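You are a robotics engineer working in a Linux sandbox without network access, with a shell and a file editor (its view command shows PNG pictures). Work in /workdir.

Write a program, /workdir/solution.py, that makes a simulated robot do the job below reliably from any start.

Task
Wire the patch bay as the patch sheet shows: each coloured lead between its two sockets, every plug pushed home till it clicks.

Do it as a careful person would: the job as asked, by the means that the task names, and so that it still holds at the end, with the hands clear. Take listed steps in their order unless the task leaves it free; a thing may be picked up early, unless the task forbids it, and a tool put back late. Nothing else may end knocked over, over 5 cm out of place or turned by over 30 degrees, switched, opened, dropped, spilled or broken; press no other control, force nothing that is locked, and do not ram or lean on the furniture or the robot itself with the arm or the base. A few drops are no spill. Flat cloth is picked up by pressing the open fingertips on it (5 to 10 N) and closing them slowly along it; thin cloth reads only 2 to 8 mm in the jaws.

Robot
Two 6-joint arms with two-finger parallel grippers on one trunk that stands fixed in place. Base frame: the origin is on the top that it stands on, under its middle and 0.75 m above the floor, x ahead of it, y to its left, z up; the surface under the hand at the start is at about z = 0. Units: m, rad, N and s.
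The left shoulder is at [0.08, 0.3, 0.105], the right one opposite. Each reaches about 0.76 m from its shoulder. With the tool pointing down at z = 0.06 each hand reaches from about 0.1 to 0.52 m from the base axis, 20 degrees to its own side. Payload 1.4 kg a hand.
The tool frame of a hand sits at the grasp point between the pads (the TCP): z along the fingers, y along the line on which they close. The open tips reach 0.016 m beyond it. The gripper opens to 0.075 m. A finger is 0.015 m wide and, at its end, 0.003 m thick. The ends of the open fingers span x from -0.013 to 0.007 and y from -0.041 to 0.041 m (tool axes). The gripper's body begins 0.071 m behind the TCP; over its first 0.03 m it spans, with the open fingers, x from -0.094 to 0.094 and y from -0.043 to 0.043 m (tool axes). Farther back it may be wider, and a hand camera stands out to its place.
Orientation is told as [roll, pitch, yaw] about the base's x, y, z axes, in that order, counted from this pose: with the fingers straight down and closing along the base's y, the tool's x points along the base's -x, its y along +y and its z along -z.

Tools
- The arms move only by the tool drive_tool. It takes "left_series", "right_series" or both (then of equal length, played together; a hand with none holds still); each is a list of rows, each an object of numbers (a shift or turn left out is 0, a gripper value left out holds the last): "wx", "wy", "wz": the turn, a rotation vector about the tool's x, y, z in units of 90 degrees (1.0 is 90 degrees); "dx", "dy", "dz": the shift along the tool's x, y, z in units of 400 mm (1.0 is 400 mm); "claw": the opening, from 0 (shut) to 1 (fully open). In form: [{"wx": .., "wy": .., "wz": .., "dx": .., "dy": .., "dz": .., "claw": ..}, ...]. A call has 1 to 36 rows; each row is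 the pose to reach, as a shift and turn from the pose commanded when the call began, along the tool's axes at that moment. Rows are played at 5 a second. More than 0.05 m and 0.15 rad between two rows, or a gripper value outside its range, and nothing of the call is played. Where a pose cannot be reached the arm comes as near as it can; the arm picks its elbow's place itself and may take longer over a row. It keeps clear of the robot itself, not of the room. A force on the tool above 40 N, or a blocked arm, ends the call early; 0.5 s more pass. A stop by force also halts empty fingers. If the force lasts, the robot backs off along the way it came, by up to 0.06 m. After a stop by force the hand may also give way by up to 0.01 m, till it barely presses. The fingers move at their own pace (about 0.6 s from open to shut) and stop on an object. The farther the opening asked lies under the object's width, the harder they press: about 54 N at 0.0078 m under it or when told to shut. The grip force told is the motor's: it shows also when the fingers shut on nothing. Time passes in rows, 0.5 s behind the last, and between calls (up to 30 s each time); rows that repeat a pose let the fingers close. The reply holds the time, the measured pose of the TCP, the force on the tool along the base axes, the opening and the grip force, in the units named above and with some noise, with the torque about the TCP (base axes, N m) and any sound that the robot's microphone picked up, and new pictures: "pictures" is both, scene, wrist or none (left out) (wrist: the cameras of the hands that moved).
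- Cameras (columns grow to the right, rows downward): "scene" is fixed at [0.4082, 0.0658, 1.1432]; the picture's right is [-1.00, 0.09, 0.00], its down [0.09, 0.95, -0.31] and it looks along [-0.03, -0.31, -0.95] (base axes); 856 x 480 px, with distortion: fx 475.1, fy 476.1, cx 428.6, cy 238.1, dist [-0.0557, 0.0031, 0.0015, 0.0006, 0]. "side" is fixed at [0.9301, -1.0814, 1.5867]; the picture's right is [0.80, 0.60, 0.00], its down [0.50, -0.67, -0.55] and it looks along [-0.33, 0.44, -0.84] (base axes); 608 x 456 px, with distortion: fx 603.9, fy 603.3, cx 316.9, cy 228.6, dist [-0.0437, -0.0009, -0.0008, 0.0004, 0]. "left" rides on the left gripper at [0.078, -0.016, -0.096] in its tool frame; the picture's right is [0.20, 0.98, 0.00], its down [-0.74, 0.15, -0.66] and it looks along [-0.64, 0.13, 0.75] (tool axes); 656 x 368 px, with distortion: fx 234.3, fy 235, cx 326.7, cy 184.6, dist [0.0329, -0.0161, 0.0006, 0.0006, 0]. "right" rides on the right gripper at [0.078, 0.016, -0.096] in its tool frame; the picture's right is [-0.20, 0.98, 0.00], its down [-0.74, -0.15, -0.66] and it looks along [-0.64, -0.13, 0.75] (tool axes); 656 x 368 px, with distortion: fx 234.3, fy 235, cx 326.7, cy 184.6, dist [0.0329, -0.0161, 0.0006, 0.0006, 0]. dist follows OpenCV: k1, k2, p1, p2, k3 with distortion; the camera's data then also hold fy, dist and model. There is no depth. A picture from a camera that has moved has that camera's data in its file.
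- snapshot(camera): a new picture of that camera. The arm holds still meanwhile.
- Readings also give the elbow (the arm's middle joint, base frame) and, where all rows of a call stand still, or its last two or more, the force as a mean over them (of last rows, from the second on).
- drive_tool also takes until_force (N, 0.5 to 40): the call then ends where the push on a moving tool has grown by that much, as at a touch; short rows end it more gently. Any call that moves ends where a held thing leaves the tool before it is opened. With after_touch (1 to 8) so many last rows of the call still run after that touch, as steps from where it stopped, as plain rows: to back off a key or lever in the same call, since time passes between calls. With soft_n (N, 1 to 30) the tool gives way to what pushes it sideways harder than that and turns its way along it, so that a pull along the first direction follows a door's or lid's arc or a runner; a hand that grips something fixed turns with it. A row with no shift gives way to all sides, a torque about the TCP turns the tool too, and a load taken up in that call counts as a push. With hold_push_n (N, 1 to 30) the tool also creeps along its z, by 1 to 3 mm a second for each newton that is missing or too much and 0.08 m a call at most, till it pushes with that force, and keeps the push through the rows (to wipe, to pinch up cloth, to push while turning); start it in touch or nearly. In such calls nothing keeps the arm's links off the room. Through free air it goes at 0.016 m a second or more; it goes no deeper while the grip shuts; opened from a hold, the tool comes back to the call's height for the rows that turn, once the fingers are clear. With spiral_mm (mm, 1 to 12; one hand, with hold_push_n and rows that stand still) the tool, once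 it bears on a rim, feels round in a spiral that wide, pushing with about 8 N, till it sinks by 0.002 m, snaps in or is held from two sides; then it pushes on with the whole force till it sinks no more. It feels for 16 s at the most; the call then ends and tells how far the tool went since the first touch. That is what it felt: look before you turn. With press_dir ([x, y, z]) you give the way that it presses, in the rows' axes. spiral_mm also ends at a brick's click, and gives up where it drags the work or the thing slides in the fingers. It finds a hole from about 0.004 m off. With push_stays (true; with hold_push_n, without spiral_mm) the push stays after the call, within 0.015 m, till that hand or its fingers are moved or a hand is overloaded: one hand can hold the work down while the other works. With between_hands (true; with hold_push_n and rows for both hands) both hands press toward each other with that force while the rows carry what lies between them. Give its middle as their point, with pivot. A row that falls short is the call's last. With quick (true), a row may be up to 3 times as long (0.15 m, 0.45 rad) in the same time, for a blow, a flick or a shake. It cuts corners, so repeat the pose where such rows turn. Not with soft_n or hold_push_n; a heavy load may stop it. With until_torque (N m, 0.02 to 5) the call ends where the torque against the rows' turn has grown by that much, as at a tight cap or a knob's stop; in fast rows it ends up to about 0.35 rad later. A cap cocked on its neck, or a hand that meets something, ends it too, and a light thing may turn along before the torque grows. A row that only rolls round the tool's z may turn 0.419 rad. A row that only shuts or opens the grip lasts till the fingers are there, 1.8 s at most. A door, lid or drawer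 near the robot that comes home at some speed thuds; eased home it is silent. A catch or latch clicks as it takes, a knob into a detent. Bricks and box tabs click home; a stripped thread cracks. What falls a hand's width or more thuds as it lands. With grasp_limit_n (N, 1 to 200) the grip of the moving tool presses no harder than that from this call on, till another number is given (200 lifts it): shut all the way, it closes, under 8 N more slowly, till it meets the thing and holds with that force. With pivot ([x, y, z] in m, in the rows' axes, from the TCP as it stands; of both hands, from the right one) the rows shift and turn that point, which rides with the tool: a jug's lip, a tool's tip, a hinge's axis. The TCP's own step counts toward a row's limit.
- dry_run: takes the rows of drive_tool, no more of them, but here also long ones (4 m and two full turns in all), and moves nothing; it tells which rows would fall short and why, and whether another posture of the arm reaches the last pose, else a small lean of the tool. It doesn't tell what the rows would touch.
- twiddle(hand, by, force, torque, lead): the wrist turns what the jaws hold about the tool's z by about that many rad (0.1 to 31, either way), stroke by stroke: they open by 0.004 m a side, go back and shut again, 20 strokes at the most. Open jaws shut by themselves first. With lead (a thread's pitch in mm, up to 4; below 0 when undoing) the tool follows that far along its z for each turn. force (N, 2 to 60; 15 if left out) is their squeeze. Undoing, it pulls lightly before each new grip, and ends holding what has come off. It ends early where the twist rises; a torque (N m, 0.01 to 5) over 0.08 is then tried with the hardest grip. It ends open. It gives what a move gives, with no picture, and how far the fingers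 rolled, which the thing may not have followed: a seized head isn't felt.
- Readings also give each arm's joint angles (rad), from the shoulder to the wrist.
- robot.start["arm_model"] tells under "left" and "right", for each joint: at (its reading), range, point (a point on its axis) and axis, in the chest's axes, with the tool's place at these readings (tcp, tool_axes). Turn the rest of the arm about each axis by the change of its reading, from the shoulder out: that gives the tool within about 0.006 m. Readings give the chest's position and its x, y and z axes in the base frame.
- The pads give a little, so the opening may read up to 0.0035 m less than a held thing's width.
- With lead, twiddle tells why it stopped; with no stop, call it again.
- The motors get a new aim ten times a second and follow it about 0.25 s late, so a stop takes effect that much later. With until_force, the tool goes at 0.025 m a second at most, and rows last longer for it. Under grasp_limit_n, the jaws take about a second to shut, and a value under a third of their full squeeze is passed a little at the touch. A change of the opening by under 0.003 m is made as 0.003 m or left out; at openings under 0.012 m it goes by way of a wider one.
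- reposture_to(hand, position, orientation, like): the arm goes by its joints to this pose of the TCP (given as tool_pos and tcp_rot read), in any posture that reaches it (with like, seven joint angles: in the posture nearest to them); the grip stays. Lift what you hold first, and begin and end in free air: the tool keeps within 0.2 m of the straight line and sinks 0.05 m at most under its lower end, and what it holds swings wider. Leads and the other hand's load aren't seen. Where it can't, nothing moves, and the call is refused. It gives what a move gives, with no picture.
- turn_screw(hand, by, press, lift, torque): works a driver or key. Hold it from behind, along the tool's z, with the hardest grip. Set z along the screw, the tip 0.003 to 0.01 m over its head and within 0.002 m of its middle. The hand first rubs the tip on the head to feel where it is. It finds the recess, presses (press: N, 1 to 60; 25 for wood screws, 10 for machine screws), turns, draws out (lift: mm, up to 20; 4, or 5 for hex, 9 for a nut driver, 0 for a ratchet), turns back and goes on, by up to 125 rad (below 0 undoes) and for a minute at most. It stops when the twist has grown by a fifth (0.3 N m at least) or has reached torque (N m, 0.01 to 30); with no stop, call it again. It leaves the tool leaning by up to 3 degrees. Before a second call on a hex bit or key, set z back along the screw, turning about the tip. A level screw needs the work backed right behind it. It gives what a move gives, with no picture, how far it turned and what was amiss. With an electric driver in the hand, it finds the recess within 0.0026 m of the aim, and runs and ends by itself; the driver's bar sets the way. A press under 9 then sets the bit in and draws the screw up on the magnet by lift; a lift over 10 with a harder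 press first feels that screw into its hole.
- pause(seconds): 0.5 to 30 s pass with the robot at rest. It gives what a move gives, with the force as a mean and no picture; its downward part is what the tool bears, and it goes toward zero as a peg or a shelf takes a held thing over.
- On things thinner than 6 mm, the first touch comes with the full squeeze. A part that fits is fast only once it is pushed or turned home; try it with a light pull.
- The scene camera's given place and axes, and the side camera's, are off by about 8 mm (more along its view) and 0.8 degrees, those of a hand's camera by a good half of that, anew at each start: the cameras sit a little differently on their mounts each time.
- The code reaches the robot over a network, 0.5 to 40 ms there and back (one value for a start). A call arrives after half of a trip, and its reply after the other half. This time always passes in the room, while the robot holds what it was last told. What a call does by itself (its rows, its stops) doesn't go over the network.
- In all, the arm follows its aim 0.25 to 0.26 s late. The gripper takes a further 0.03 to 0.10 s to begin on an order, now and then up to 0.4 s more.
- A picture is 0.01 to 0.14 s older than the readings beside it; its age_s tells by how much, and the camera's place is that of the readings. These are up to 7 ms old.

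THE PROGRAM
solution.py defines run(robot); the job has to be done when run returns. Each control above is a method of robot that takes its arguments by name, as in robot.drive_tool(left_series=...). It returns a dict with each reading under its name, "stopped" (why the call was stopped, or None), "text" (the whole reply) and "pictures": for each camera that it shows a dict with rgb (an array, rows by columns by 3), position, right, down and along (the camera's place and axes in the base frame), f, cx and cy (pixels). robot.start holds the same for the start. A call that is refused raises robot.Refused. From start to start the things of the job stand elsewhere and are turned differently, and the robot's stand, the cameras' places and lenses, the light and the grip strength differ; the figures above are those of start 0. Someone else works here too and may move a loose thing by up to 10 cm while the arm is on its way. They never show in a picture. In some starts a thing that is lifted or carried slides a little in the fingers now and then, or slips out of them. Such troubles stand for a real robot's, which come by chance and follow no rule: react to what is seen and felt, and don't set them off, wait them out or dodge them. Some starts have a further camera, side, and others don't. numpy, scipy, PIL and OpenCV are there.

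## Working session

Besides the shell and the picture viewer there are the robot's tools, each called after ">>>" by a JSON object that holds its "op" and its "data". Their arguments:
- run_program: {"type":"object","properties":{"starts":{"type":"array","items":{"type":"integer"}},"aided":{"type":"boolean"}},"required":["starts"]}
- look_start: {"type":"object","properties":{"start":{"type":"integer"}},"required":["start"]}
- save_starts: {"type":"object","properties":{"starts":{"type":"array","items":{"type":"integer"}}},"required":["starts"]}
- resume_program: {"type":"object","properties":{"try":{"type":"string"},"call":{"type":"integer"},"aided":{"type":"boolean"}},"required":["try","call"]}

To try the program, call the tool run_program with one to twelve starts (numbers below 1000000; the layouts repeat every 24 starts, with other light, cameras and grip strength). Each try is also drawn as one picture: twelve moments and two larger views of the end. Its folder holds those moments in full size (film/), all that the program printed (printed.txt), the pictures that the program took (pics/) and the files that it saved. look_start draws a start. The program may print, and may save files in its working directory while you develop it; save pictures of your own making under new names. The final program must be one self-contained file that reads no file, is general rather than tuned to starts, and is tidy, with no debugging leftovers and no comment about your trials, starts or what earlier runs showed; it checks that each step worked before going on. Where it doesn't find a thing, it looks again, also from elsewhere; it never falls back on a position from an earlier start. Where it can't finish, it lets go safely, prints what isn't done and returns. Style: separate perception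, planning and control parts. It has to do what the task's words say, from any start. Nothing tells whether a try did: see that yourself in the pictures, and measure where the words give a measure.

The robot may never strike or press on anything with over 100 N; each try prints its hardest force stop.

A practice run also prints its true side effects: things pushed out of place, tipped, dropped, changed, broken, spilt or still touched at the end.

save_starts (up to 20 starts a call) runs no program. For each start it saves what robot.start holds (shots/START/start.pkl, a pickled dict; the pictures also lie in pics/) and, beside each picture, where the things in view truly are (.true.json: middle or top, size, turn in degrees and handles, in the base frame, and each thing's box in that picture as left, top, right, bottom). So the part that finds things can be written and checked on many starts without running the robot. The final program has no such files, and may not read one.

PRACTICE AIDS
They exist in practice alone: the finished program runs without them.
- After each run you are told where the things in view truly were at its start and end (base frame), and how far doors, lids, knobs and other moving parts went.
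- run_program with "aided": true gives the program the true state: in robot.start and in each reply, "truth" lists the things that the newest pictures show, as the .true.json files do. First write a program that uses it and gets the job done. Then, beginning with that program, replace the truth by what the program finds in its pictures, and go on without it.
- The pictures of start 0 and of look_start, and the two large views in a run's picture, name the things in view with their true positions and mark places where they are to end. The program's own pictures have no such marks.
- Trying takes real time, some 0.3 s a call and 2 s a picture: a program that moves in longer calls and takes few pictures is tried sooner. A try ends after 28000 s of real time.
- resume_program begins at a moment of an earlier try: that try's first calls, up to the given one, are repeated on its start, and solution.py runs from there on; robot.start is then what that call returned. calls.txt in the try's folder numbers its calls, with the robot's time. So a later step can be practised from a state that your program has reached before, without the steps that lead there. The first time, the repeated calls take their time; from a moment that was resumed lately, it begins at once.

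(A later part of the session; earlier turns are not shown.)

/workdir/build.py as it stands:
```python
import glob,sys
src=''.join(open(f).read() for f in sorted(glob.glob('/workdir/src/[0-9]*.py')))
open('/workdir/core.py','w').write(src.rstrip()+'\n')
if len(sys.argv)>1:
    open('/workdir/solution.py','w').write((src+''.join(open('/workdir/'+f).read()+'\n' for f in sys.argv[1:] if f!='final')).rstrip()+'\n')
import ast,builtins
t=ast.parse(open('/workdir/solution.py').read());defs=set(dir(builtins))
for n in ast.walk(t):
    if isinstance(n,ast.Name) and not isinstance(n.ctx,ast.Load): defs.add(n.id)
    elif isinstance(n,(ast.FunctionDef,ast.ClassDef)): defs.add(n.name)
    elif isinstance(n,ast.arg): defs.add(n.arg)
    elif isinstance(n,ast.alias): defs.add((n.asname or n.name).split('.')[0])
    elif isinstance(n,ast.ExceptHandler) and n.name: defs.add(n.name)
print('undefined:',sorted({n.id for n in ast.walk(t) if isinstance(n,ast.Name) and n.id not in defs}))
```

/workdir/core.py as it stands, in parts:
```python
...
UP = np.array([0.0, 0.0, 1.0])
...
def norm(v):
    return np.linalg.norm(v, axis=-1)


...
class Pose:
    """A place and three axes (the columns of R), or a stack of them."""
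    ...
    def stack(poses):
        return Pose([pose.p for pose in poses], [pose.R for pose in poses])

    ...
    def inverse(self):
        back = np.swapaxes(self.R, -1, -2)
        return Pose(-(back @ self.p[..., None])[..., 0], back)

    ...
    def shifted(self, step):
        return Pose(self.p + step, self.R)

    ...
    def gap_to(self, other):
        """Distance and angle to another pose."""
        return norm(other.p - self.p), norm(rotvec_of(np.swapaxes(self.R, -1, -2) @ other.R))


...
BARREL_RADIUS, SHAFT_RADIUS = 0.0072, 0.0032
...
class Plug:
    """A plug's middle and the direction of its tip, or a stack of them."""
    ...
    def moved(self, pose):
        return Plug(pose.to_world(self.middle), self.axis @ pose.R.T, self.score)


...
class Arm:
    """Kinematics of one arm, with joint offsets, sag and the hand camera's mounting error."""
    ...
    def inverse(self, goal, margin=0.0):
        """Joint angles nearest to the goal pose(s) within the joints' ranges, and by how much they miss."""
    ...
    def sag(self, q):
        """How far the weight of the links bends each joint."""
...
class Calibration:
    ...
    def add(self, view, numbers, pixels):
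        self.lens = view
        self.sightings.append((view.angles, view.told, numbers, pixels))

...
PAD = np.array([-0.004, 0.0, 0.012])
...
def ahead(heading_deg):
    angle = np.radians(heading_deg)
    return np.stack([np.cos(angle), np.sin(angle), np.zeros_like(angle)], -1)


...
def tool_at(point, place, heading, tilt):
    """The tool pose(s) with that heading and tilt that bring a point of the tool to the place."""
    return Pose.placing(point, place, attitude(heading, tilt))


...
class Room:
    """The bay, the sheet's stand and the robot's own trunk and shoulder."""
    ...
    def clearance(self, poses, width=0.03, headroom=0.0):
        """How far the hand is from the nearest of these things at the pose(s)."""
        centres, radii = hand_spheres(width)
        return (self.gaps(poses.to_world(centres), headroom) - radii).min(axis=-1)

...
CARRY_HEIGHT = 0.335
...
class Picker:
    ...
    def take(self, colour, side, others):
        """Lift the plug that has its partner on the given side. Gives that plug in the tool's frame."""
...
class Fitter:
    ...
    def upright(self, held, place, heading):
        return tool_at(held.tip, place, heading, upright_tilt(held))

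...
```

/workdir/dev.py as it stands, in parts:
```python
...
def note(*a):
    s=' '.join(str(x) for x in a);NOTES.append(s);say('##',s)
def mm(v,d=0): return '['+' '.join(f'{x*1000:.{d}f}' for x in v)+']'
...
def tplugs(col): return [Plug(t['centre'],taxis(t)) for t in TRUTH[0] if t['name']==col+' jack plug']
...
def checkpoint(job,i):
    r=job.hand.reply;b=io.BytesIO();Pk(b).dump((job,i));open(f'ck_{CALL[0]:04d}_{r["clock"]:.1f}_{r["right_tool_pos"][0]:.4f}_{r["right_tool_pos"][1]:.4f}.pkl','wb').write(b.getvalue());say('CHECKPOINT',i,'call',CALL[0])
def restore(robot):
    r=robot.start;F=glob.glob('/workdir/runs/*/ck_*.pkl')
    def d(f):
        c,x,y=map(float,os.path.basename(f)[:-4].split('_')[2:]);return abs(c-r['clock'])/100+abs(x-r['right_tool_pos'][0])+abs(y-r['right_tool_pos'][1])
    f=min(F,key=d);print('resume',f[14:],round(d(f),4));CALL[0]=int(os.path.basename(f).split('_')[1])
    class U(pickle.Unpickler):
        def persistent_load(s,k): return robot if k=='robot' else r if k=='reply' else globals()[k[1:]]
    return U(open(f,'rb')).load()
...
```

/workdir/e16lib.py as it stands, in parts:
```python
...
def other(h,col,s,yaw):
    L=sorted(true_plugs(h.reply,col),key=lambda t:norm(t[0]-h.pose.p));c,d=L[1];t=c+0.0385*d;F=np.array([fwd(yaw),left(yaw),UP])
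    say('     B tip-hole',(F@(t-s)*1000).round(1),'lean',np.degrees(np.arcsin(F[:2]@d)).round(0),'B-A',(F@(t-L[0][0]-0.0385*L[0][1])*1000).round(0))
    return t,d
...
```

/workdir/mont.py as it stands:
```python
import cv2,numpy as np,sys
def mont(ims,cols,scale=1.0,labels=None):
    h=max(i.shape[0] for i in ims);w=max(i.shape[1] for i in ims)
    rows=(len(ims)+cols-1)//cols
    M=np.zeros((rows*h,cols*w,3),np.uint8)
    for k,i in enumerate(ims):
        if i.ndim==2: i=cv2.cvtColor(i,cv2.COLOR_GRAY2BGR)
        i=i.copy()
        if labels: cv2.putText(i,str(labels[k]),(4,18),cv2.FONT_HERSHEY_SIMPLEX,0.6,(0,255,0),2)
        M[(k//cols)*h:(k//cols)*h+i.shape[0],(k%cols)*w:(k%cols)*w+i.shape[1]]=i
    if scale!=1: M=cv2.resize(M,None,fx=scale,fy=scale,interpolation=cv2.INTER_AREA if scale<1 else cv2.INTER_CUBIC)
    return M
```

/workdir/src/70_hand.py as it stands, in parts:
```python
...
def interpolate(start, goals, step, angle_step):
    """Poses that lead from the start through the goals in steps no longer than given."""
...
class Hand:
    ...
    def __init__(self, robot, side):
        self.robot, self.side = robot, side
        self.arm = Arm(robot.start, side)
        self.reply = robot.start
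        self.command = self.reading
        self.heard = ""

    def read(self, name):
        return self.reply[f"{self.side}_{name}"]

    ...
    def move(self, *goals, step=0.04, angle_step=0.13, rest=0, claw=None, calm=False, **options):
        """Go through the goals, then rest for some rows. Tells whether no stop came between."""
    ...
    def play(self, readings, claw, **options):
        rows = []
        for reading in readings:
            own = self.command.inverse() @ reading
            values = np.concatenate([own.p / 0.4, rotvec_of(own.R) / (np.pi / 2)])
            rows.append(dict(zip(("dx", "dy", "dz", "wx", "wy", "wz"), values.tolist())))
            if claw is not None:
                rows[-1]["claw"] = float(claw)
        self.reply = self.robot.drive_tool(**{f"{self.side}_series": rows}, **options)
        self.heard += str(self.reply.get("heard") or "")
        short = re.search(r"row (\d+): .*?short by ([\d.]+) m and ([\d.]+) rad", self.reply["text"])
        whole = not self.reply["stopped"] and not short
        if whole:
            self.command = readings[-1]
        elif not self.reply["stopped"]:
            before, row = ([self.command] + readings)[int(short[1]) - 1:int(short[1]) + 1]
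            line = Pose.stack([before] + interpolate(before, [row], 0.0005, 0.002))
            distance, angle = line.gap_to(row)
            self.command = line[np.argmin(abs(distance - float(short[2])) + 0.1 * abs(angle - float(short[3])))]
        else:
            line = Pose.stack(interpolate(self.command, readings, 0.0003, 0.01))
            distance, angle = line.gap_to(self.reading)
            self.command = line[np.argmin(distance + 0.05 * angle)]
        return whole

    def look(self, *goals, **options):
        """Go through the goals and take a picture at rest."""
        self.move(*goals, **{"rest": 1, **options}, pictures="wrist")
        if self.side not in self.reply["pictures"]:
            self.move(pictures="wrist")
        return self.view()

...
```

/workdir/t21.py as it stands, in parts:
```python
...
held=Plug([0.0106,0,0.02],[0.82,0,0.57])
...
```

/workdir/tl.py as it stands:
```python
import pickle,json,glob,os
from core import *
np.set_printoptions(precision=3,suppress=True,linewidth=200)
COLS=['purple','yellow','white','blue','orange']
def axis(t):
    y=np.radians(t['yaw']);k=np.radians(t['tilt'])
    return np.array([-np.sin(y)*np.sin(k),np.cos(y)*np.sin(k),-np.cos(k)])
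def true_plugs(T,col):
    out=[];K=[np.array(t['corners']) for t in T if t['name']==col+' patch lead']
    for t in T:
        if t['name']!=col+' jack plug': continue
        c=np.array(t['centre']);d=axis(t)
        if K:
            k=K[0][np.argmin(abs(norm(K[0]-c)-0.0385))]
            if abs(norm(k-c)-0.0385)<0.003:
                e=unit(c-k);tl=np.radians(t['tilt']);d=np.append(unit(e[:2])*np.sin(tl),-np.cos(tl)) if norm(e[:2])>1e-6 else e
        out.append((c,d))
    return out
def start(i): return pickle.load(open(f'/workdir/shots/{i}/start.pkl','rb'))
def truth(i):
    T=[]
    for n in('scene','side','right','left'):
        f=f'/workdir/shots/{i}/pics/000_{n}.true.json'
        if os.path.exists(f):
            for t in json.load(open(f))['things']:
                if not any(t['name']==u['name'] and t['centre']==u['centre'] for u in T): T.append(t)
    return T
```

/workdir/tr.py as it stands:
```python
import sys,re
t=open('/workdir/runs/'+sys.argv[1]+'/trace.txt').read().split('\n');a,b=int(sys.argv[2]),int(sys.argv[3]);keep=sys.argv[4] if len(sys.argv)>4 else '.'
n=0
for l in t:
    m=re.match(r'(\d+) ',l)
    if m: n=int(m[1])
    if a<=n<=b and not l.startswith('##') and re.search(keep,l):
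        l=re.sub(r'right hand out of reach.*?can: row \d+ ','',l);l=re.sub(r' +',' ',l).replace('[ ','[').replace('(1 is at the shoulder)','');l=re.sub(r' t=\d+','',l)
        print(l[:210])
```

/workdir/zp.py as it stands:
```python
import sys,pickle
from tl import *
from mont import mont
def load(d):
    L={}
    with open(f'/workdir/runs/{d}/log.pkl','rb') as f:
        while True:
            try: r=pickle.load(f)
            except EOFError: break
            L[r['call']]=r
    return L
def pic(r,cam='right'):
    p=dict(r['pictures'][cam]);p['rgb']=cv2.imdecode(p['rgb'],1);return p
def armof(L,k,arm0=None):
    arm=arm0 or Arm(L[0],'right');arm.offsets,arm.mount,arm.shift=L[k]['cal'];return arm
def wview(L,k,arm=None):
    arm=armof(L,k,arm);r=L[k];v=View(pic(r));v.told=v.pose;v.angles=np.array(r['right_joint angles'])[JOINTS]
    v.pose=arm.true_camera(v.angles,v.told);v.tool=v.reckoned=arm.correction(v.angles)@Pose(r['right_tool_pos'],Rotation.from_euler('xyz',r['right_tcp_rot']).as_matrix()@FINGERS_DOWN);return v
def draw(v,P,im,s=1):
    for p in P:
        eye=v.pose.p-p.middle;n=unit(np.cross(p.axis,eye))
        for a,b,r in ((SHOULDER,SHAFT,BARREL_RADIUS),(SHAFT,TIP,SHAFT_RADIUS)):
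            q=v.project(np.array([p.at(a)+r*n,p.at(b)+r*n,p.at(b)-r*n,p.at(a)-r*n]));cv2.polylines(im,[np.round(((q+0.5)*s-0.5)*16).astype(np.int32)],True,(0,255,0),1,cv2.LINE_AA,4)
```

View /workdir/v/a.png

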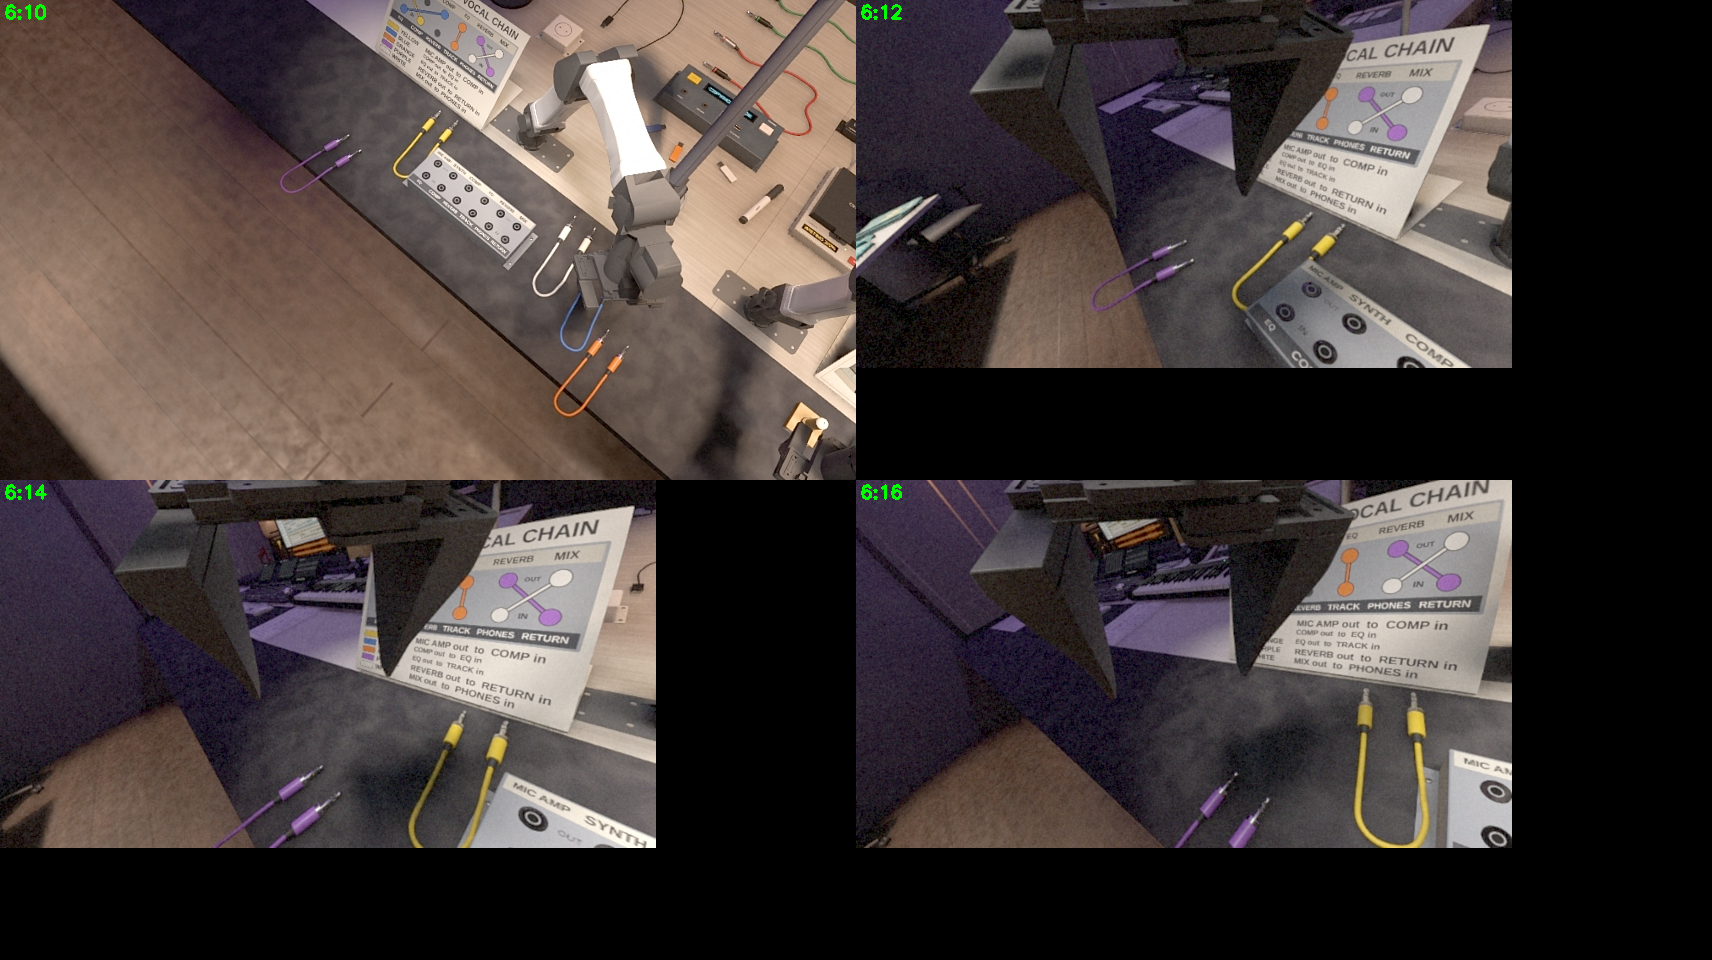

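```bash
cd /workdir; grep -n "find_lead\|CHECK" runs/027_start9/trace.txt | cut -c1-150 | tail -32; python3 tr.py 027_start2 10 120 'held|standing|seated|<|CHECK' | cut -c1-190 | head -70
```

```text
16:CHECKPOINT 0 call 11
19:13 take.find_lead t=20 p=[176 -118 106] 15/0/0 e=[1 0 1] w=75.1 
20:14 take.find_lead t=21 p=[176 -119 106] 16/0/-0 e=[1 0 1] w=75.1 
22:   < find_lead (P([143.0 -101.3 7.2] [-1.  -0.07 0. ] 1.07), P([145.6 -149.8 7.2] [-1.  -0.05 0. ] 1.05))
119:CHECKPOINT 1 call 73
122:75 take.find_lead t=122 p=[225 -88 102] 15/0/-0 e=[-1 -1 4] w=74.8 
123:76 take.find_lead t=123 p=[224 -89 101] 15/-0/-0 e=[-1 -2 3] w=74.8 
125:77 take.find_lead t=124 p=[220 42 108] 15/0/0 e=[-2 -4 3] w=74.8 
126:78 take.find_lead t=125 p=[220 43 109] 15/0/0 e=[-1 -3 4] w=74.8 
128:79 take.find_lead t=126 p=[217 105 104] 15/10/0 e=[-2 -3 4] w=74.8 
129:80 take.find_lead t=127 p=[218 106 105] 15/10/0 e=[-1 -2 5] w=74.8 
131:81 take.find_lead t=128 p=[320 125 99] 15/20/0 e=[-3 1 1] w=74.8 
132:82 take.find_lead t=129 p=[321 124 99] 15/20/0 e=[-1 -0 2] w=74.8 
134:83 take.find_lead t=131 p=[356 -68 95] 15/-0/0 e=[0 -0 -3] w=74.8 
135:84 take.find_lead t=131 p=[356 -67 95] 15/-0/-0 e=[-0 -0 -3] w=74.8 
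137:85 take.find_lead t=136 p=[346 -515 100] -15/0/0 e=[0 -0 2] w=74.8 
138:86 take.find_lead t=137 p=[346 -515 100] -15/0/0 e=[1 0 2] w=74.8 
140:87 take.find_lead t=138 p=[360 -650 100] -15/10/-0 e=[1 1 1] w=74.8 
141:88 take.find_lead t=139 p=[360 -650 101] -15/10/-0 e=[1 1 1] w=74.8 
143:89 take.find_lead t=141 p=[245 -515 98] -15/-0/0 e=[-0 0 0] w=74.8 
144:90 take.find_lead t=141 p=[245 -514 97] -15/-0/0 e=[-0 1 -1] w=74.8 
146:91 take.find_lead t=146 p=[206 -293 101] -0/0/-0 e=[-0 -2 3] w=74.8 
147:92 take.find_lead t=147 p=[205 -293 100] -0/0/-0 e=[-1 -2 2] w=74.8 
 < read_sheet ([144.4 -558.6 0.0], {'yellow': (0, 7), 'orange': (3, 9), 'purple': (4, 11), 'blu)
CHECKPOINT 0 call 11
 < find_lead (P([373.9 -78.3 7.2] [-0.99 0.12 0. ] 1.02), P([378.7 -30.7 7.2] [-0.99 0.16 0. ] 0.97))
 < pinch P([10.5 0.0 15.7] [0.95 -0. 0.32] 0.00)
 < drag P([336.8 -71.7 7.2] [-0.87 0.49 0. ] 0.00)
 < pinch P([9.6 -0.0 21.2] [0.83 -0. 0.56] 0.00)
 held th=55 [10.3 0.7 22.3] 0.99 tip [344.0 -54.6 28.5] lean 0.8 err [0.7 3.0 -1.0] tip [2.6 2.3 -1.1] 3deg n 0 fix [0.0 0.0 0.0] T:[343 -58 68]/3 [401 -17 38]/12
 < lift P([10.3 0.7 22.3] [0.82 0.01 0.57] 0.99)
 < take P([10.3 0.7 22.3] [0.82 0.01 0.57] 0.99)
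 held th=53 [10.4 0.7 21.8] 0.96 tip [308.3 -224.1 56.6] lean 1.9 err [-2.0 1.7 0.1] tip [-2.7 1.5 0.1] 1deg n 8 fix [-0.5 0.2 -0.0] T:[309 -226 95]/3 [299 -161 83]/6
 standing_plugs white [299 -160 84]/2 1.09 err [-0.2 1.1 0.8] tip [-3.4 -0.8 0.6] 6deg; T:[309 -226 95]/3 [299 -161 83]/6
 < find_standing P([298.8 -159.9 83.8] [0.02 -0.04 -1. ] 1.09)
 < land (P([10.4 0.7 21.8] [0.8 0. 0.6] 0.96), P([298.8 -159.9 83.8] [0.02 -0.04 -1. ] 1.09))
 held th=52 [10.8 0.8 21.6] 1.02 tip [308.0 -224.8 49.8] lean 1.1 err [-1.8 1.4 0.2] tip [-4.3 0.5 0.1] 4deg n 9 fix [-0.1 -1.0 0.0] T:[309 -226 88]/5 [302 -160 83]/9
 held th=51 [11.0 0.9 21.2] 1.01 tip [308.3 -224.3 48.7] lean 1.3 err [-2.6 1.6 0.2] tip [-5.0 1.0 0.1] 4deg n 9 fix [-0.2 -0.8 -0.0] T:[310 -226 87]/5 [303 -160 83]/10
 held th=50 [11.1 0.9 21.2] 1.00 tip [310.2 -223.5 49.1] lean 1.8 err [-2.0 1.4 0.6] tip [-4.1 0.7 0.5] 3deg n 9 fix [-0.0 -0.8 0.1] T:[311 -225 87]/5 [304 -159 83]/13
 < align (P([11.1 0.9 21.2] [0.77 -0. 0.64] 1.00), 0.0041)
 < push_in 0.0175
 seated_plug white [308 -224 67]/1 0.95 err [-0.6 1.4 0.5] tip [-1.1 2.1 0.5] 1deg; T:[309 -225 66]/1 [223 -182 32]/36
 < seat P([308.4 -223.6 66.5] [0. 0.02 -1. ] 0.95)
 standing_plugs white [314 -139 83]/13 0.66 err [4.7 86.5 16.9] tip [6.7 77.9 17.9] 13deg; [334 -136 82]/20 0.66 err [24.5 89.3 15.8] tip [16.0 80.2 18.0] 19deg; T:[309 -225 66]/1 [224 -170 
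 < find_standing None
 < take_upright None
 seated_plug white [308 -223 68]/0 1.03 err [-0.7 1.6 1.8] tip [-1.3 1.7 1.8] 1deg; T:[309 -225 66]/1 [222 -175 31]/38
 held th=54 [22.7 0.8 25.0] 0.73 tip [304.6 -224.8 12.8] lean 2.5 err [-3.2 2.4 -14.7] tip [-4.4 1.2 -14.7] 2deg n 0 fix [0.0 0.0 0.0] T:[309 -226 66]/0 [222 -176 32]/36
 < take_upright P([22.7 0.8 25.0] [0.81 -0.02 0.59] 0.73)
 < unplug P([22.7 0.8 25.0] [0.81 -0.02 0.59] 0.73)
 held th=53 [9.2 0.1 17.4] 0.93 tip [310.0 -223.2 72.1] lean 0.8 err [-0.6 1.7 -0.4] tip [-1.3 1.5 -0.4] 1deg n 4 fix [-0.1 0.1 -0.0] T:[310 -225 111]/2 [308 -160 83]/9
 standing_plugs white [307 -160 84]/10 1.10 err [-0.7 -0.1 1.1] tip [-3.1 -5.6 1.2] 9deg; T:[310 -225 111]/2 [308 -160 83]/9
 < find_standing P([307.3 -160.1 84.1] [0.09 -0.14 -0.99] 1.10)
 < land (P([9.2 0.1 17.4] [0.79 0. 0.61] 0.93), P([307.3 -160.1 84.1] [0.09 -0.14 -0.99] 1.10))
 held th=51 [9.0 0.2 17.1] 0.95 tip [309.8 -223.4 53.2] lean 1.7 err [-0.2 1.2 0.6] tip [0.8 1.6 0.7] 2deg n 8 fix [-0.1 -0.2 -0.1] T:[309 -225 91]/0 [307 -160 83]/9
 < align (P([9.0 0.2 17.1] [0.77 0.01 0.63] 0.95), 0.0082)
 < push_in 0.0180
 seated_plug white [308 -224 65]/0 0.87 err [-0.5 1.9 -0.7] tip [-0.6 2.2 -0.7] 0deg; T:[309 -226 66]/0 [300 -162 82]/16
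 < seat P([308.5 -224.1 65.3] [-0. 0.01 -1. ] 0.87)
 standing_plugs white [327 -196 76]/32 0.79 err [17.9 28.5 10.1] tip [5.3 44.3 16.1] 32deg; [315 -203 78]/32 0.77 err [5.6 22.4 11.6] tip [9.7 42.0 17.4] 32deg; T:[309 -225 66]/1 [238 -60 97
 < find_standing None
 < take_upright None
 seated_plug white [308 -224 67]/0 1.01 err [-0.5 1.4 0.9] tip [-1.2 1.5 0.9] 1deg; T:[309 -225 66]/1 [293 -141 41]/1
 held th=52 [20.3 0.2 26.0] 0.74 tip [307.7 -224.6 12.9] lean 1.5 err [-1.2 2.4 -14.6] tip [-1.3 1.4 -14.6] 1deg n 0 fix [0.0 0.0 0.0] T:[309 -226 66]/0 [294 -143 41]/2
 < take_upright P([20.3 0.2 26.0] [0.79 -0.03 0.61] 0.74)
 < unplug P([20.3 0.2 26.0] [0.79 -0.03 0.61] 0.74)
 held th=50 [8.4 0.3 18.0] 0.94 tip [308.6 -223.1 71.8] lean 1.3 err [-0.3 1.7 0.2] tip [0.6 1.9 0.3] 1deg n 4 fix [-0.8 0.2 0.5] T:[308 -225 110]/0 [302 -153 82]/17
 standing_plugs white [303 -152 83]/13 1.16 err [0.7 0.6 1.1] tip [-9.6 -7.7 0.3] 20deg; T:[308 -225 110]/0 [302 -153 82]/17
 < find_standing P([302.7 -152.4 83.1] [0.02 -0.22 -0.98] 1.16)
 < land (P([8.4 0.3 18.0] [0.77 -0. 0.64] 0.94), P([302.7 -152.4 83.1] [0.02 -0.22 -0.98] 1.16))
 held th=49 [8.9 0.3 17.2] 0.99 tip [308.4 -223.8 53.8] lean 1.2 err [-0.4 2.1 0.3] tip [-0.3 2.0 0.3] 0deg n 9 fix [-0.1 -0.2 0.3] T:[308 -226 92]/1 [303 -153 82]/18
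 held th=49 [9.1 0.5 16.6] 0.99 tip [309.3 -223.6 49.7] lean 1.6 err [-1.7 1.3 0.1] tip [-1.3 1.2 0.2] 1deg n 9 fix [-0.2 0.1 0.2] T:[310 -225 88]/1 [304 -153 82]/18
 < align (P([9.1 0.5 16.6] [0.75 -0. 0.66] 0.99), 0.0047)
 < push_in 0.0186
 seated_plug white [309 -224 65]/1 0.91 err [-1.0 1.8 0.4] tip [-1.8 2.1 0.4] 1deg; T:[310 -226 65]/1 [302 -153 82]/17
 < seat P([309.0 -224.2 65.4] [-0. 0.01 -1. ] 0.91)
 standing_plugs white [301 -151 83]/17 1.10 err [-2.3 1.9 0.7] tip [-11.1 -9.3 0.7] 21deg; T:[310 -226 65]/1 [303 -153 82]/17
 < find_standing P([300.7 -151.1 82.7] [0.06 -0.29 -0.96] 1.10)
 held th=55 [8.3 0.2 19.0] 0.97 tip [305.1 -156.2 45.2] lean 9.6 err [0.7 0.2 0.2] tip [-6.3 -6.2 0.0] 14deg n 0 fix [0.0 0.0 0.0] T:[310 -226 65]/1 [304 -150 83]/11
 < take_upright P([8.3 0.2 19.0] [0.82 0.01 0.57] 0.97)
 held th=55 [8.2 0.4 19.1] 0.94 tip [270.1 -181.0 51.5] lean 0.5 err [-0.6 2.2 0.0] tip [3.7 1.2 -0.3] 7deg n 11 fix [-0.6 0.1 -0.6] T:[309 -226 65]/1 [271 -183 90]/7
 held th=53 [8.5 0.6 18.4] 0.92 tip [272.2 -179.3 49.5] lean 1.7 err [-0.5 3.6 0.0] tip [-4.4 3.5 -0.2] 6deg n 11 fix [-0.9 1.1 -0.6] T:[309 -226 65]/1 [272 -182 88]/7
 < align (P([8.5 0.6 18.4] [0.8 -0.01 0.59] 0.92), 0.0045)
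 < push_in -0.0000
 held th=53 [8.3 -0.3 19.0] 1.00 tip [272.8 -181.1 49.9] lean 1.4 err [0.8 1.8 0.3] tip [-5.8 2.0 -0.2] 10deg n 10 fix [-0.7 0.8 -0.6] T:[309 -226 65]/1 [272 -182 88]/10
 held th=54 [8.1 -0.2 19.1] 0.99 tip [273.9 -181.1 49.0] lean 1.6 err [0.3 2.9 0.5] tip [6.5 0.7 -0.1] 10deg n 10 fix [-0.5 0.7 -0.6] T:[309 -226 65]/1 [274 -183 87]/10
 < align (P([8.1 -0.2 19.1] [0.81 -0.01 0.59] 0.99), 0.0040)
 < push_in 0.0001
 held th=54 [8.9 0.0 18.0] 1.02 tip [268.4 -179.0 52.5] lean 2.1 err [-0.9 3.3 -0.1] tip [5.0 0.9 -0.6] 10deg n 11 fix [-0.3 0.1 -0.5] T:[309 -226 65]/1 [270 -181 91]/10
 held th=55 [8.8 0.1 18.1] 0.98 tip [267.3 -180.7 48.4] lean 1.0 err [-1.1 2.6 -0.1] tip [4.2 1.3 -0.6] 8deg n 11 fix [-1.4 1.1 -0.7] T:[309 -226 65]/1 [269 -183 87]/9
 held th=56 [8.8 0.2 18.1] 0.97 tip [269.5 -180.4 48.3] lean 1.6 err [-0.5 2.8 -0.2] tip [4.4 1.6 -0.6] 8deg n 11 fix [-1.0 1.1 -0.5] T:[309 -226 65]/1 [271 -183 87]/9
 < align (P([8.8 0.2 18.1] [0.82 -0.03 0.56] 0.97), 0.0033)
 < push_in 0.0004
```

```bash
cd /workdir; cat t21.py; cat > t25.py <<'E'
from zp import *
from core import *
L=load('027_start0');arm=Arm(L[0],'right')
room=Room(Pose([0.29,-0.2905,0.045]),Pose([0.15,-0.55,0]),arm.points[0])
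H=np.arange(-140,-60,10.0)
print('          ',H)
for num in (6,7,8):
  for z in (0.028,0.06,0.15,0.25,0.335):
    for T in (50,57):
        ax=np.array([np.sin(np.radians(T)),0,np.cos(np.radians(T))]);held=Plug(PAD+0.015*ax,ax)
        P=tool_at(held.tip,room.holes[num]*[1,1,0]+z*UP,H,T+0*H)
        q,miss=arm.inverse(P.shifted(-arm.shift),-0.3);q=q-arm.offsets-arm.sag(q);m=np.minimum(q-arm.low,arm.high-q)
        print(num,z,T,' '.join(f'{np.degrees(a.min()):4.0f}j{a.argmin()}/{c*1000:3.0f}' for a,c in zip(m,room.clearance(P))))
print(np.degrees(arm.low),np.degrees(arm.high))
E
python3 t25.py
```

```text
from tl import *
s=start(0);arm=Arm(s,'right');bay=Pose([0.29,-0.2905,0.045]);print(arm.points[0])
held=Plug([0.0106,0,0.02],[0.82,0,0.57])
for name,stand in (('start0',Pose([0.183,-0.58,0])),('worst',Pose([0.189,-0.537,0]))):
    room=Room(bay,stand,arm.points[0]);print(name)
    for n in range(12):
        H=np.arange(-60,41,10.);print(n,[int(1000*min(room.clearance(tool_at(held.tip,room.holes[n]+dz*UP,h,55.)) for dz in (0.01,-0.018))) for h in H])
           [-140. -130. -120. -110. -100.  -90.  -80.  -70.]
6 0.028 50  -17j5/ 26  -17j5/ 26  -14j5/ 26   -3j5/ 26    9j5/ 17   23j5/ 16   36j3/ 16   40j2/ 16
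6 0.028 57  -17j5/ 25  -17j5/ 25  -17j5/ 25  -12j5/ 15    0j5/ -0   15j5/ -2   31j4/ -2   33j4/ -2
6 0.06 50  -17j5/ 58  -17j5/ 58  -14j5/ 58   -3j5/ 55    7j3/ 48   17j3/ 48   28j3/ 48   39j3/ 48
6 0.06 57  -17j3/ 57  -17j5/ 57  -17j5/ 52  -12j5/ 39    0j5/ 30   14j3/ 30   28j3/ 30   33j4/ 30
6 0.15 50  -17j3/148  -17j3/148  -17j3/147  -17j3/141  -14j3/138   -4j3/138    8j3/130   19j3/117
6 0.15 57  -17j3/146  -17j3/138  -17j3/130  -17j3/123  -17j3/120   -7j3/120    7j3/120   21j3/108
6 0.25 50  -17j3/188  -17j3/188  -17j3/188  -17j3/182  -17j3/180  -17j3/180  -16j3/156   -4j3/148
6 0.25 57  -17j3/188  -17j3/188  -17j3/188  -17j3/182  -17j3/176  -17j3/176  -16j3/156   -1j3/131
6 0.335 50  -17j3/243  -17j3/243  -17j3/243  -17j3/233  -17j3/233  -17j3/233  -17j3/233  -17j3/229
6 0.335 57  -17j3/242  -17j3/242  -17j3/242  -17j3/228  -17j3/215  -17j3/215  -17j3/215  -17j3/215
7 0.028 50  -17j5/ 26  -17j5/ 26  -17j5/ 26  -14j5/ 26   -4j5/ 17    9j5/ 16   23j5/ 16   35j3/ 16
7 0.028 57  -17j5/ 25  -17j5/ 25  -17j5/ 25  -17j5/ 15  -12j5/ -0   -1j5/ -2   14j5/ -2   31j4/ -2
7 0.06 50  -17j3/ 58  -17j5/ 58  -17j5/ 58  -14j5/ 55   -4j5/ 48    6j3/ 48   16j3/ 48   27j3/ 48
7 0.06 57  -17j3/ 57  -17j3/ 57  -17j5/ 52  -17j5/ 39  -12j5/ 30   -1j5/ 30   13j3/ 30   26j3/ 30
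7 0.15 50  -17j3/148  -17j3/148  -17j3/147  -17j3/141  -17j3/138  -14j3/138   -4j3/135    7j3/117
7 0.15 57  -17j3/146  -17j3/138  -17j3/130  -17j3/123  -17j3/120  -17j3/120   -8j3/120    5j3/116
7 0.25 50  -17j3/175  -17j3/175  -17j3/175  -17j3/176  -17j3/173  -17j3/170  -17j3/169  -17j3/148
7 0.25 57  -17j3/176  -17j3/175  -17j3/175  -17j3/176  -17j3/173  -17j3/170  -17j3/168  -17j3/144
7 0.335 50  -17j3/243  -17j3/243  -17j3/243  -17j3/236  -17j3/233  -17j3/233  -17j3/218  -17j3/201
7 0.335 57  -17j3/242  -17j3/242  -17j3/242  -17j3/236  -17j3/215  -17j3/215  -17j3/207  -17j3/189
8 0.028 50  -17j5/ 26  -17j5/ 26  -17j5/ 26  -17j5/ 26  -14j5/ 17   -4j5/ 16    8j5/ 16   22j5/ 16
8 0.028 57  -17j5/ 25  -17j5/ 25  -17j5/ 25  -17j5/ 15  -17j5/ -0  -13j5/ -2   -1j5/ -2   13j5/ -2
8 0.06 50  -17j3/ 58  -17j3/ 58  -17j5/ 58  -17j5/ 55  -14j5/ 48   -4j5/ 48    6j3/ 48   15j3/ 48
8 0.06 57  -17j3/ 57  -17j3/ 57  -17j3/ 52  -17j5/ 39  -17j5/ 30  -13j5/ 30   -1j5/ 30   12j3/ 30
8 0.15 50  -17j3/148  -17j3/148  -17j3/147  -17j3/141  -17j3/138  -17j3/138  -15j3/138   -5j3/129
8 0.15 57  -17j3/146  -17j3/138  -17j3/130  -17j3/123  -17j3/120  -17j3/120  -17j3/120   -9j3/120
8 0.25 50  -17j3/173  -17j3/173  -17j3/173  -17j3/173  -17j3/170  -17j3/169  -17j3/169  -17j3/163
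8 0.25 57  -17j3/174  -17j3/174  -17j3/174  -17j3/173  -17j3/170  -17j3/167  -17j3/167  -17j3/163
8 0.335 50  -17j3/243  -17j3/243  -17j3/243  -17j3/243  -17j3/233  -17j3/218  -17j3/195  -17j3/175
8 0.335 57  -17j3/242  -17j3/242  -17j3/242  -17j3/242  -17j3/230  -17j3/211  -17j3/186  -17j3/164
[-148.  -88.    2.  -88.    2. -118.] [173. 118. 175.  88. 178. 118.]
```

```bash
cd /workdir; python3 - <<'E'
import re
s=open('src/70_hand.py').read()
old='''        else:
            line = Pose.stack(interpolate(self.command, readings, 0.0003, 0.01))
            distance, angle = line.gap_to(self.reading)
            self.command = line[np.argmin(distance + 0.05 * angle)]
'''
new='''        else:
            self.command = self.reading
'''
assert old in s;open('src/70_hand.py','w').write(s.replace(old,new))
E
grep -rhoi "stopped in row.*" runs/*/trace.txt runs/*/printed.txt 2>/dev/null | sed 's/[0-9.]\+/N/g' | sort | uniq -c | sort -rn | head -8 | cut -c1-260
cat > e23.py <<'E'
def tb(col,A):
    T=tplugs(col);T.sort(key=lambda t:norm(t.middle-A));return T
def main(robot):
    job,i=restore(robot);JOB[0]=job;f=job.fitter;hand=job.hand;room=job.room
    colour,side,heading,num=CASE
    held=job.picker.take(colour,side,[]);hand.move();job.held=held;checkpoint(job,0)
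    hole=room.holes[num];fr=np.array([ahead(heading),ahead(heading+90),UP])
    above=hole-0.006*ahead(heading)-side*0.043*ahead(heading+90)
    hand.move(f.upright(held,above*[1,1,0]+CARRY_HEIGHT*UP,heading),step=0.03,calm=True)
    for h in (0.06,0.045,0.035,0.028,0.021,0.014,0.008,0.06):
        v=f.look(f.upright(held,above+h*UP,heading),step=0.02,calm=True)
        A=held.moved(v.tool);T=tb(colour,A.middle)
        note(h,'A',mm(fr@(T[0].middle-hole)),f'{T[0].lean:.0f}','B',mm(fr@(T[1].middle-hole)),f'{T[1].lean:.0f}','|')
CASE=('white',1,-45.,9)
E
python3 build.py dev.py e23.py; grep CHECKPOINT runs/027_start{0,8,9}/trace.txt | head -20
```

```text
      4 stopped in row N (right hand): the force on the tool passed its limit at N N (the readings are from after the stop); the commanded pose is now the measured one
      3 stopped in row N (right hand): the force on the too
      2 stopped in row N (right hand): the force on the tool changed by as much as was asked; the commanded pose now lies on the row's line, as far along as the tool got
      1 stopped in row N (right hand): the held thing left the tool; the commanded pose is now the measured one
      1 stopped in row N (right hand): the held thing left the tool; the commanded pose is now the ; TROUBLE N the white plug slipped from the fingers
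      1 stopped in row N (right hand): the held thing left the tool; the commanded pose is now the
      1 stopped in row N (right hand): the force on the tool changed by as much as was asked; the commanded pose now lies on the row's line, as far along as the tool got real=N
      1 stopped in row N (right hand): the force on the too ; TROUBLE N the yellow plug slipped from the fingers
undefined: []
runs/027_start0/trace.txt:CHECKPOINT 0 call 11
runs/027_start0/trace.txt:CHECKPOINT 1 call 71
runs/027_start0/trace.txt:CHECKPOINT 2 call 118
runs/027_start8/trace.txt:CHECKPOINT 0 call 11
runs/027_start8/trace.txt:CHECKPOINT 1 call 75
runs/027_start8/trace.txt:CHECKPOINT 2 call 131
runs/027_start9/trace.txt:CHECKPOINT 0 call 11
runs/027_start9/trace.txt:CHECKPOINT 1 call 73
```

>>> {"op": "resume_program", "data": {"try": "027_start0", "call": 11, "aided": true}}

```text
start 0: the program ran to its end; ended at 147 s after 58 calls; force stops 0; side effects: pb white lead a is still touched; picture: runs/028_start0/film.png
truly, at the start (base frame, m): purple patch lead middle [0.471, -0.582, 0.0]; purple jack plug middle [0.386, -0.638, 0.007], turned 109.0 degrees; purple jack plug middle [0.37, -0.593, 0.007], turned 109.0 degrees; yellow patch lead middle [0.346, -0.536, 0.004]; yellow jack plug middle [0.245, -0.524, 0.007], turned 69.0 degrees; yellow jack plug middle [0.262, -0.479, 0.007], turned 70.0 degrees; white patch lead middle [0.282, -0.039, 0.004]; white jack plug middle [0.205, -0.106, 0.007], turned 118.0 degrees; white jack plug middle [0.183, -0.064, 0.007], turned 118.0 degrees; blue patch lead middle [0.397, 0.014, 0.004]; blue jack plug middle [0.295, 0.008, 0.007], turned 80.0 degrees; blue jack plug middle [0.304, 0.055, 0.007], turned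 79.0 degrees; orange patch lead middle [0.285, 0.09, 0.004]; orange jack plug middle [0.183, 0.075, 0.007], turned 83.0 degrees; orange jack plug middle [0.189, 0.122, 0.007], turned 83.0 degrees; patch sheet middle [0.11, -0.58, 0.107], turned 89.0 degrees
truly, at the end (base frame, m): purple patch lead middle [0.471, -0.582, 0.0]; purple jack plug middle [0.386, -0.638, 0.007], turned 109.0 degrees; purple jack plug middle [0.37, -0.593, 0.007], turned 109.0 degrees; yellow patch lead middle [0.346, -0.536, 0.004]; yellow jack plug middle [0.245, -0.524, 0.007], turned 69.0 degrees; yellow jack plug middle [0.262, -0.479, 0.007], turned 70.0 degrees; white patch lead middle [0.311, -0.265, 0.191]; white jack plug middle [0.273, -0.296, 0.142], turned 46.0 degrees; white jack plug middle [0.319, -0.258, 0.08], turned 39.0 degrees; blue patch lead middle [0.398, 0.014, 0.004]; blue jack plug middle [0.297, 0.007, 0.007], turned 80.0 degrees; blue jack plug middle [0.304, 0.055, 0.007], turned 79.0 degrees; orange patch lead middle [0.285, 0.09, 0.004]; orange jack plug middle [0.183, 0.075, 0.007], turned 83.0 degrees; orange jack plug middle [0.189, 0.122, 0.007], turned 83.0 degrees; burnt valve middle [0.2, 0.48, 0.044], turned 90.0 degrees
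resume 027_start0/ck_0011_18.9_0.3007_0.0062.pkl 0.0004
0.06 A [-9 -43 99] 0 B [-2 13 36] 23 | ; 0.045 A [-8 -42 84] 0 B [-2 12 35] 26 | ; 0.035 A [-8 -42 75] 0 B [-3 11 35] 27 | ; 0.028 A [-8 -44 67] 0 B [-3 9 34] 31 | ; 0.021 A [-7 -43 60] 0 B [-3 8 33] 33 | ; 0.014 A [-7 -43 54] 0 B [-4 7 32] 35 | ; 0.008 A [-7 -42 48] 0 B [-2 9 31] 38 | ; 0.06 A [-6 -44 97] 1 B [-0 15 35] 26 |
cpu 7
```

```bash
cd /workdir; grep -l "left the tool" runs/*/trace.txt runs/*/printed.txt runs/*/calls.txt 2>/dev/null; for f in $(grep -l "left the tool" runs/*/trace.txt); do grep -B7 -A1 "^[0-9].*left the tool" $f | cut -c1-200; done; grep -h "TROUBLE" runs/02*/printed.txt | grep -o "TROUBLE.*" | cut -c1-100
```

```text
runs/025_start4/trace.txt
runs/025_start4/printed.txt
   < take_upright None
63 unplug.take_upright t=95 p=[280 -227 91] 5/52/-0 e=[-0 1 1] w=31.8 
     seated_plug white [304 -225 66]/4 1.14 err [-4.7 0.5 0.3] tip [-2.8 0.8 0.4] 3deg;  T:[309 -226 66]/1 [321 -193 80]/27
64 unplug.take_upright t=96 p=[304 -227 82] 5/56/0 e=[-2 -0 2] w=31.8 
65 unplug.take_upright t=98 p=[304 -227 83] 5/56/0 e=[-2 0 3] w=11.5 
     held th=47 [19.7 -0.8 36.9] 0.87 tip [317.3 -227.2 10.9] lean 9.0 err [2.4 -2.4 -17.0] tip [8.3 -2.2 -16.6] 9deg n 0 fix [0.0 0.0 0.0]  T:[309 -225 66]/0 [318 -180 78]/32
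   < take_upright P([19.7 -0.8 36.9] [ 0.73 -0.01 0.68] 0.87)
66 unplug.draw_out t=99 p=[303 -226 123] 5/56/0 e=[-1 1 -0] w=0.0 stopped in row 5 (right hand): the held thing left the tool; the commanded pose is now the measured one
## 66 draw_out stopped in row 5 (right hand): the held thing left the tool; the commanded pose is now the
TROUBLE 61 the white plug could not be taken out of its socket
TROUBLE 66 the white plug slipped from the fingers
TROUBLE 40 the white lead would not stand on the bay
TROUBLE 151 the yellow plug would not come out
TROUBLE 18 the patch sheet could not be read
TROUBLE 259 the yellow plug slipped from the fingers
TROUBLE 38 the white lead would not stand on the bay
TROUBLE 211 the blue lead could not be picked up
TROUBLE 16 the patch sheet could not be read
TROUBLE 200 the yellow plug slipped from the fingers
TROUBLE 92 the blue lead was not found on the table
```

```bash
cd /workdir; python3 t21.py; cat > src/65_wiring.py <<'E'
# =============================================================================
# Planning: the order of the work, and moves over the bay
# =============================================================================

ROW = 6


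def parking_of(wiring):
    """For each colour, in the order of the work, the near socket from which its lead crosses no other."""
    return {colour: number for number, colour in enumerate(sorted(wiring, key=lambda colour: max(wiring[colour])))}


def next_step(wiring, filled, home):
    """What to do next, as (verb, colour, sockets), or None when all is done.

    A lead can't be lowered across another one. So all leads are first set in side by side, each with one
    plug in its far socket, and then the near plugs, which the hand gets at freely, change places.
    """
    for number, colour in filled.items():
        if number in wiring[colour] and number not in home:
            return "press", colour, (number,)
    for colour, park in parking_of(wiring).items():
        if list(filled.values()).count(colour) < 2:
            return "bring", colour, (park, max(wiring[colour]))
    astray = [number for number in sorted(filled, reverse=True) if number not in wiring[filled[number]]]
    spare = [number for number in range(ROW) if number not in filled]
    for number in astray:
        if min(wiring[filled[number]]) in spare:
            return "shift", filled[number], (number, min(wiring[filled[number]]))
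    return ("shift", filled[astray[0]], (astray[0], spare[0])) if astray else None


def best_heading(room, place, taken, wish=-44.0):
    """The heading from which the hand holds an upright plug at a place clear of the room and the taken sockets."""
    headings = np.arange(-62.0, -9.0, 2.0)
    clear = room.clearance(tool_at(PAD, place * [1, 1, 0] + 0.1 * UP, headings, 53.0))
    others = room.holes[list(taken)] - place
    behind, aside = -ahead(headings) @ others.T, abs(ahead(headings + 90) @ others.T)
    half_width = np.interp(behind, [-0.012, 0.05, 0.06], [0.01, 0.027, 0.045])
    apart = np.hypot(np.maximum(aside - half_width, 0), np.maximum(-behind - 0.012, 0)) - BARREL_RADIUS
    merit = np.minimum(clear, 0.015) + np.minimum(apart.min(axis=1, initial=1.0), 0.016) - 0.00015 * abs(headings - wish)
    return headings[merit.argmax()]


def way_between(room, start, goal, taken):
    """Places for a plug's tip from over one near socket to over another, round the taken ones between them."""
    holes = room.holes[[start, goal]]
    if not any(min(start, goal) < number < max(start, goal) for number in taken):
        return [holes[1] + 0.015 * UP]
    out = -0.032 * room.bay.R[:, 0] + 0.05 * UP
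    middle = [holes[0] + share * (holes[1] - holes[0]) + out for share in (0.15, 0.5, 0.85)]
    return middle + [holes[1] + 0.03 * UP, holes[1] + 0.015 * UP]


E
cat > t26.py <<'E'
from tl import *
s=start(0);arm=Arm(s,'right');bay=Pose([0.29,-0.2905,0.045])
for name,stand in (('start0',Pose([0.183,-0.58,0])),('worst',Pose([0.189,-0.537,0])),('far',Pose([0.11,-0.58,0]))):
    room=Room(bay,stand,arm.points[0]);print(name)
    W={'yellow':(0,7),'blue':(2,6),'orange':(3,9),'purple':(4,11),'white':(5,10)};F={};H=set()
    while (st:=next_step(W,F,H)):
        v,c,n=st
        if v=='press': H.add(n[0]);continue
        if v=='bring':
            h=best_heading(room,room.holes[n[0]],F);F[n[0]]=c;spot=room.holes[n[0]]+0.057*ahead(h+90);h2=best_heading(room,spot,F);h3=best_heading(room,room.holes[n[1]],F);F[n[1]]=c;print(st,h,h2,h3)
        else:
            del F[n[0]];print(st,best_heading(room,room.holes[n[0]],F),[(best_heading(room,p,F)) for p in way_between(room,*n,F)]);F[n[1]]=c
E
python3 build.py; python3 t26.py
```

```text
[ 0.06  -0.3    0.064]
start0
0 [13, 19, 19, 6, -1, 3, -7, -25, -36, -29, -18]
1 [13, 25, 19, 10, -7, -15, -11, 1, -7, -29, -18]
2 [13, 25, 25, 19, 5, -11, -21, -19, -4, 11, -8]
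3 [18, 25, 25, 25, 19, 9, -6, -18, -18, -5, 14]
4 [25, 25, 25, 25, 25, 19, 19, 4, -8, -8, 2]
5 [25, 25, 25, 25, 25, 25, 25, 19, 19, 9, 8]
6 [3, 5, 16, 19, 19, 19, 7, -6, -3, 3, 14]
7 [3, 5, 16, 19, 19, 19, 19, 19, 3, 3, 14]
8 [3, 5, 16, 25, 19, 19, 16, 17, 19, 22, 17]
9 [9, 6, 16, 25, 25, 19, 19, 17, 19, 19, 25]
10 [25, 25, 25, 25, 25, 25, 19, 19, 19, 19, 25]
11 [25, 25, 25, 25, 25, 25, 25, 23, 19, 19, 22]
worst
0 [13, 19, 19, 6, -1, -18, -42, -44, -41, -34, -23]
1 [13, 25, 19, 10, -7, -15, -12, -25, -41, -34, -23]
2 [13, 25, 25, 19, 5, -11, -21, -19, -7, -31, -23]
3 [18, 25, 25, 25, 19, 9, -6, -18, -18, -5, -10]
4 [25, 25, 25, 25, 25, 19, 19, 4, -8, -8, 2]
5 [25, 25, 25, 25, 25, 25, 25, 19, 19, 9, 8]
6 [3, 5, 16, 19, 16, -4, -11, -11, -8, -1, 8]
7 [3, 5, 16, 19, 19, 19, 4, -11, -8, -1, 8]
8 [3, 5, 16, 25, 19, 19, 16, 17, 0, -1, 8]
9 [9, 6, 16, 25, 25, 19, 19, 17, 19, 19, 12]
10 [25, 25, 25, 25, 25, 25, 19, 19, 19, 19, 25]
11 [25, 25, 25, 25, 25, 25, 25, 23, 19, 19, 22]
undefined: []
start0
('bring', 'blue', (0, 6)) -44.0 -44.0 -62.0
('bring', 'yellow', (1, 7)) -44.0 -44.0 -62.0
('bring', 'orange', (2, 9)) -44.0 -44.0 -44.0
('bring', 'white', (3, 10)) -44.0 -44.0 -44.0
('bring', 'purple', (4, 11)) -44.0 -44.0 -44.0
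('shift', 'white', (3, 5)) -20.0 [np.float64(-44.0), np.float64(-44.0), np.float64(-44.0), np.float64(-44.0), np.float64(-44.0)]
('shift', 'orange', (2, 3)) -42.0 [np.float64(-20.0)]
('shift', 'blue', (0, 2)) -38.0 [np.float64(-56.0), np.float64(-62.0), np.float64(-48.0), np.float64(-28.0), np.float64(-28.0)]
('shift', 'yellow', (1, 0)) -34.0 [np.float64(-42.0)]
worst
('bring', 'blue', (0, 6)) -44.0 -44.0 -62.0
('bring', 'yellow', (1, 7)) -44.0 -44.0 -62.0
('bring', 'orange', (2, 9)) -44.0 -44.0 -44.0
('bring', 'white', (3, 10)) -44.0 -44.0 -44.0
('bring', 'purple', (4, 11)) -44.0 -44.0 -44.0
('shift', 'white', (3, 5)) -20.0 [np.float64(-44.0), np.float64(-44.0), np.float64(-44.0), np.float64(-44.0), np.float64(-44.0)]
('shift', 'orange', (2, 3)) -42.0 [np.float64(-20.0)]
('shift', 'blue', (0, 2)) -38.0 [np.float64(-56.0), np.float64(-62.0), np.float64(-48.0), np.float64(-28.0), np.float64(-28.0)]
('shift', 'yellow', (1, 0)) -34.0 [np.float64(-42.0)]
far
('bring', 'blue', (0, 6)) -44.0 -44.0 -62.0
('bring', 'yellow', (1, 7)) -44.0 -44.0 -62.0
('bring', 'orange', (2, 9)) -44.0 -44.0 -44.0
('bring', 'white', (3, 10)) -44.0 -44.0 -44.0
('bring', 'purple', (4, 11)) -44.0 -44.0 -44.0
('shift', 'white', (3, 5)) -20.0 [np.float64(-44.0), np.float64(-44.0), np.float64(-44.0), np.float64(-44.0), np.float64(-44.0)]
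('shift', 'orange', (2, 3)) -42.0 [np.float64(-20.0)]
('shift', 'blue', (0, 2)) -38.0 [np.float64(-56.0), np.float64(-62.0), np.float64(-48.0), np.float64(-28.0), np.float64(-28.0)]
('shift', 'yellow', (1, 0)) -34.0 [np.float64(-42.0)]
```

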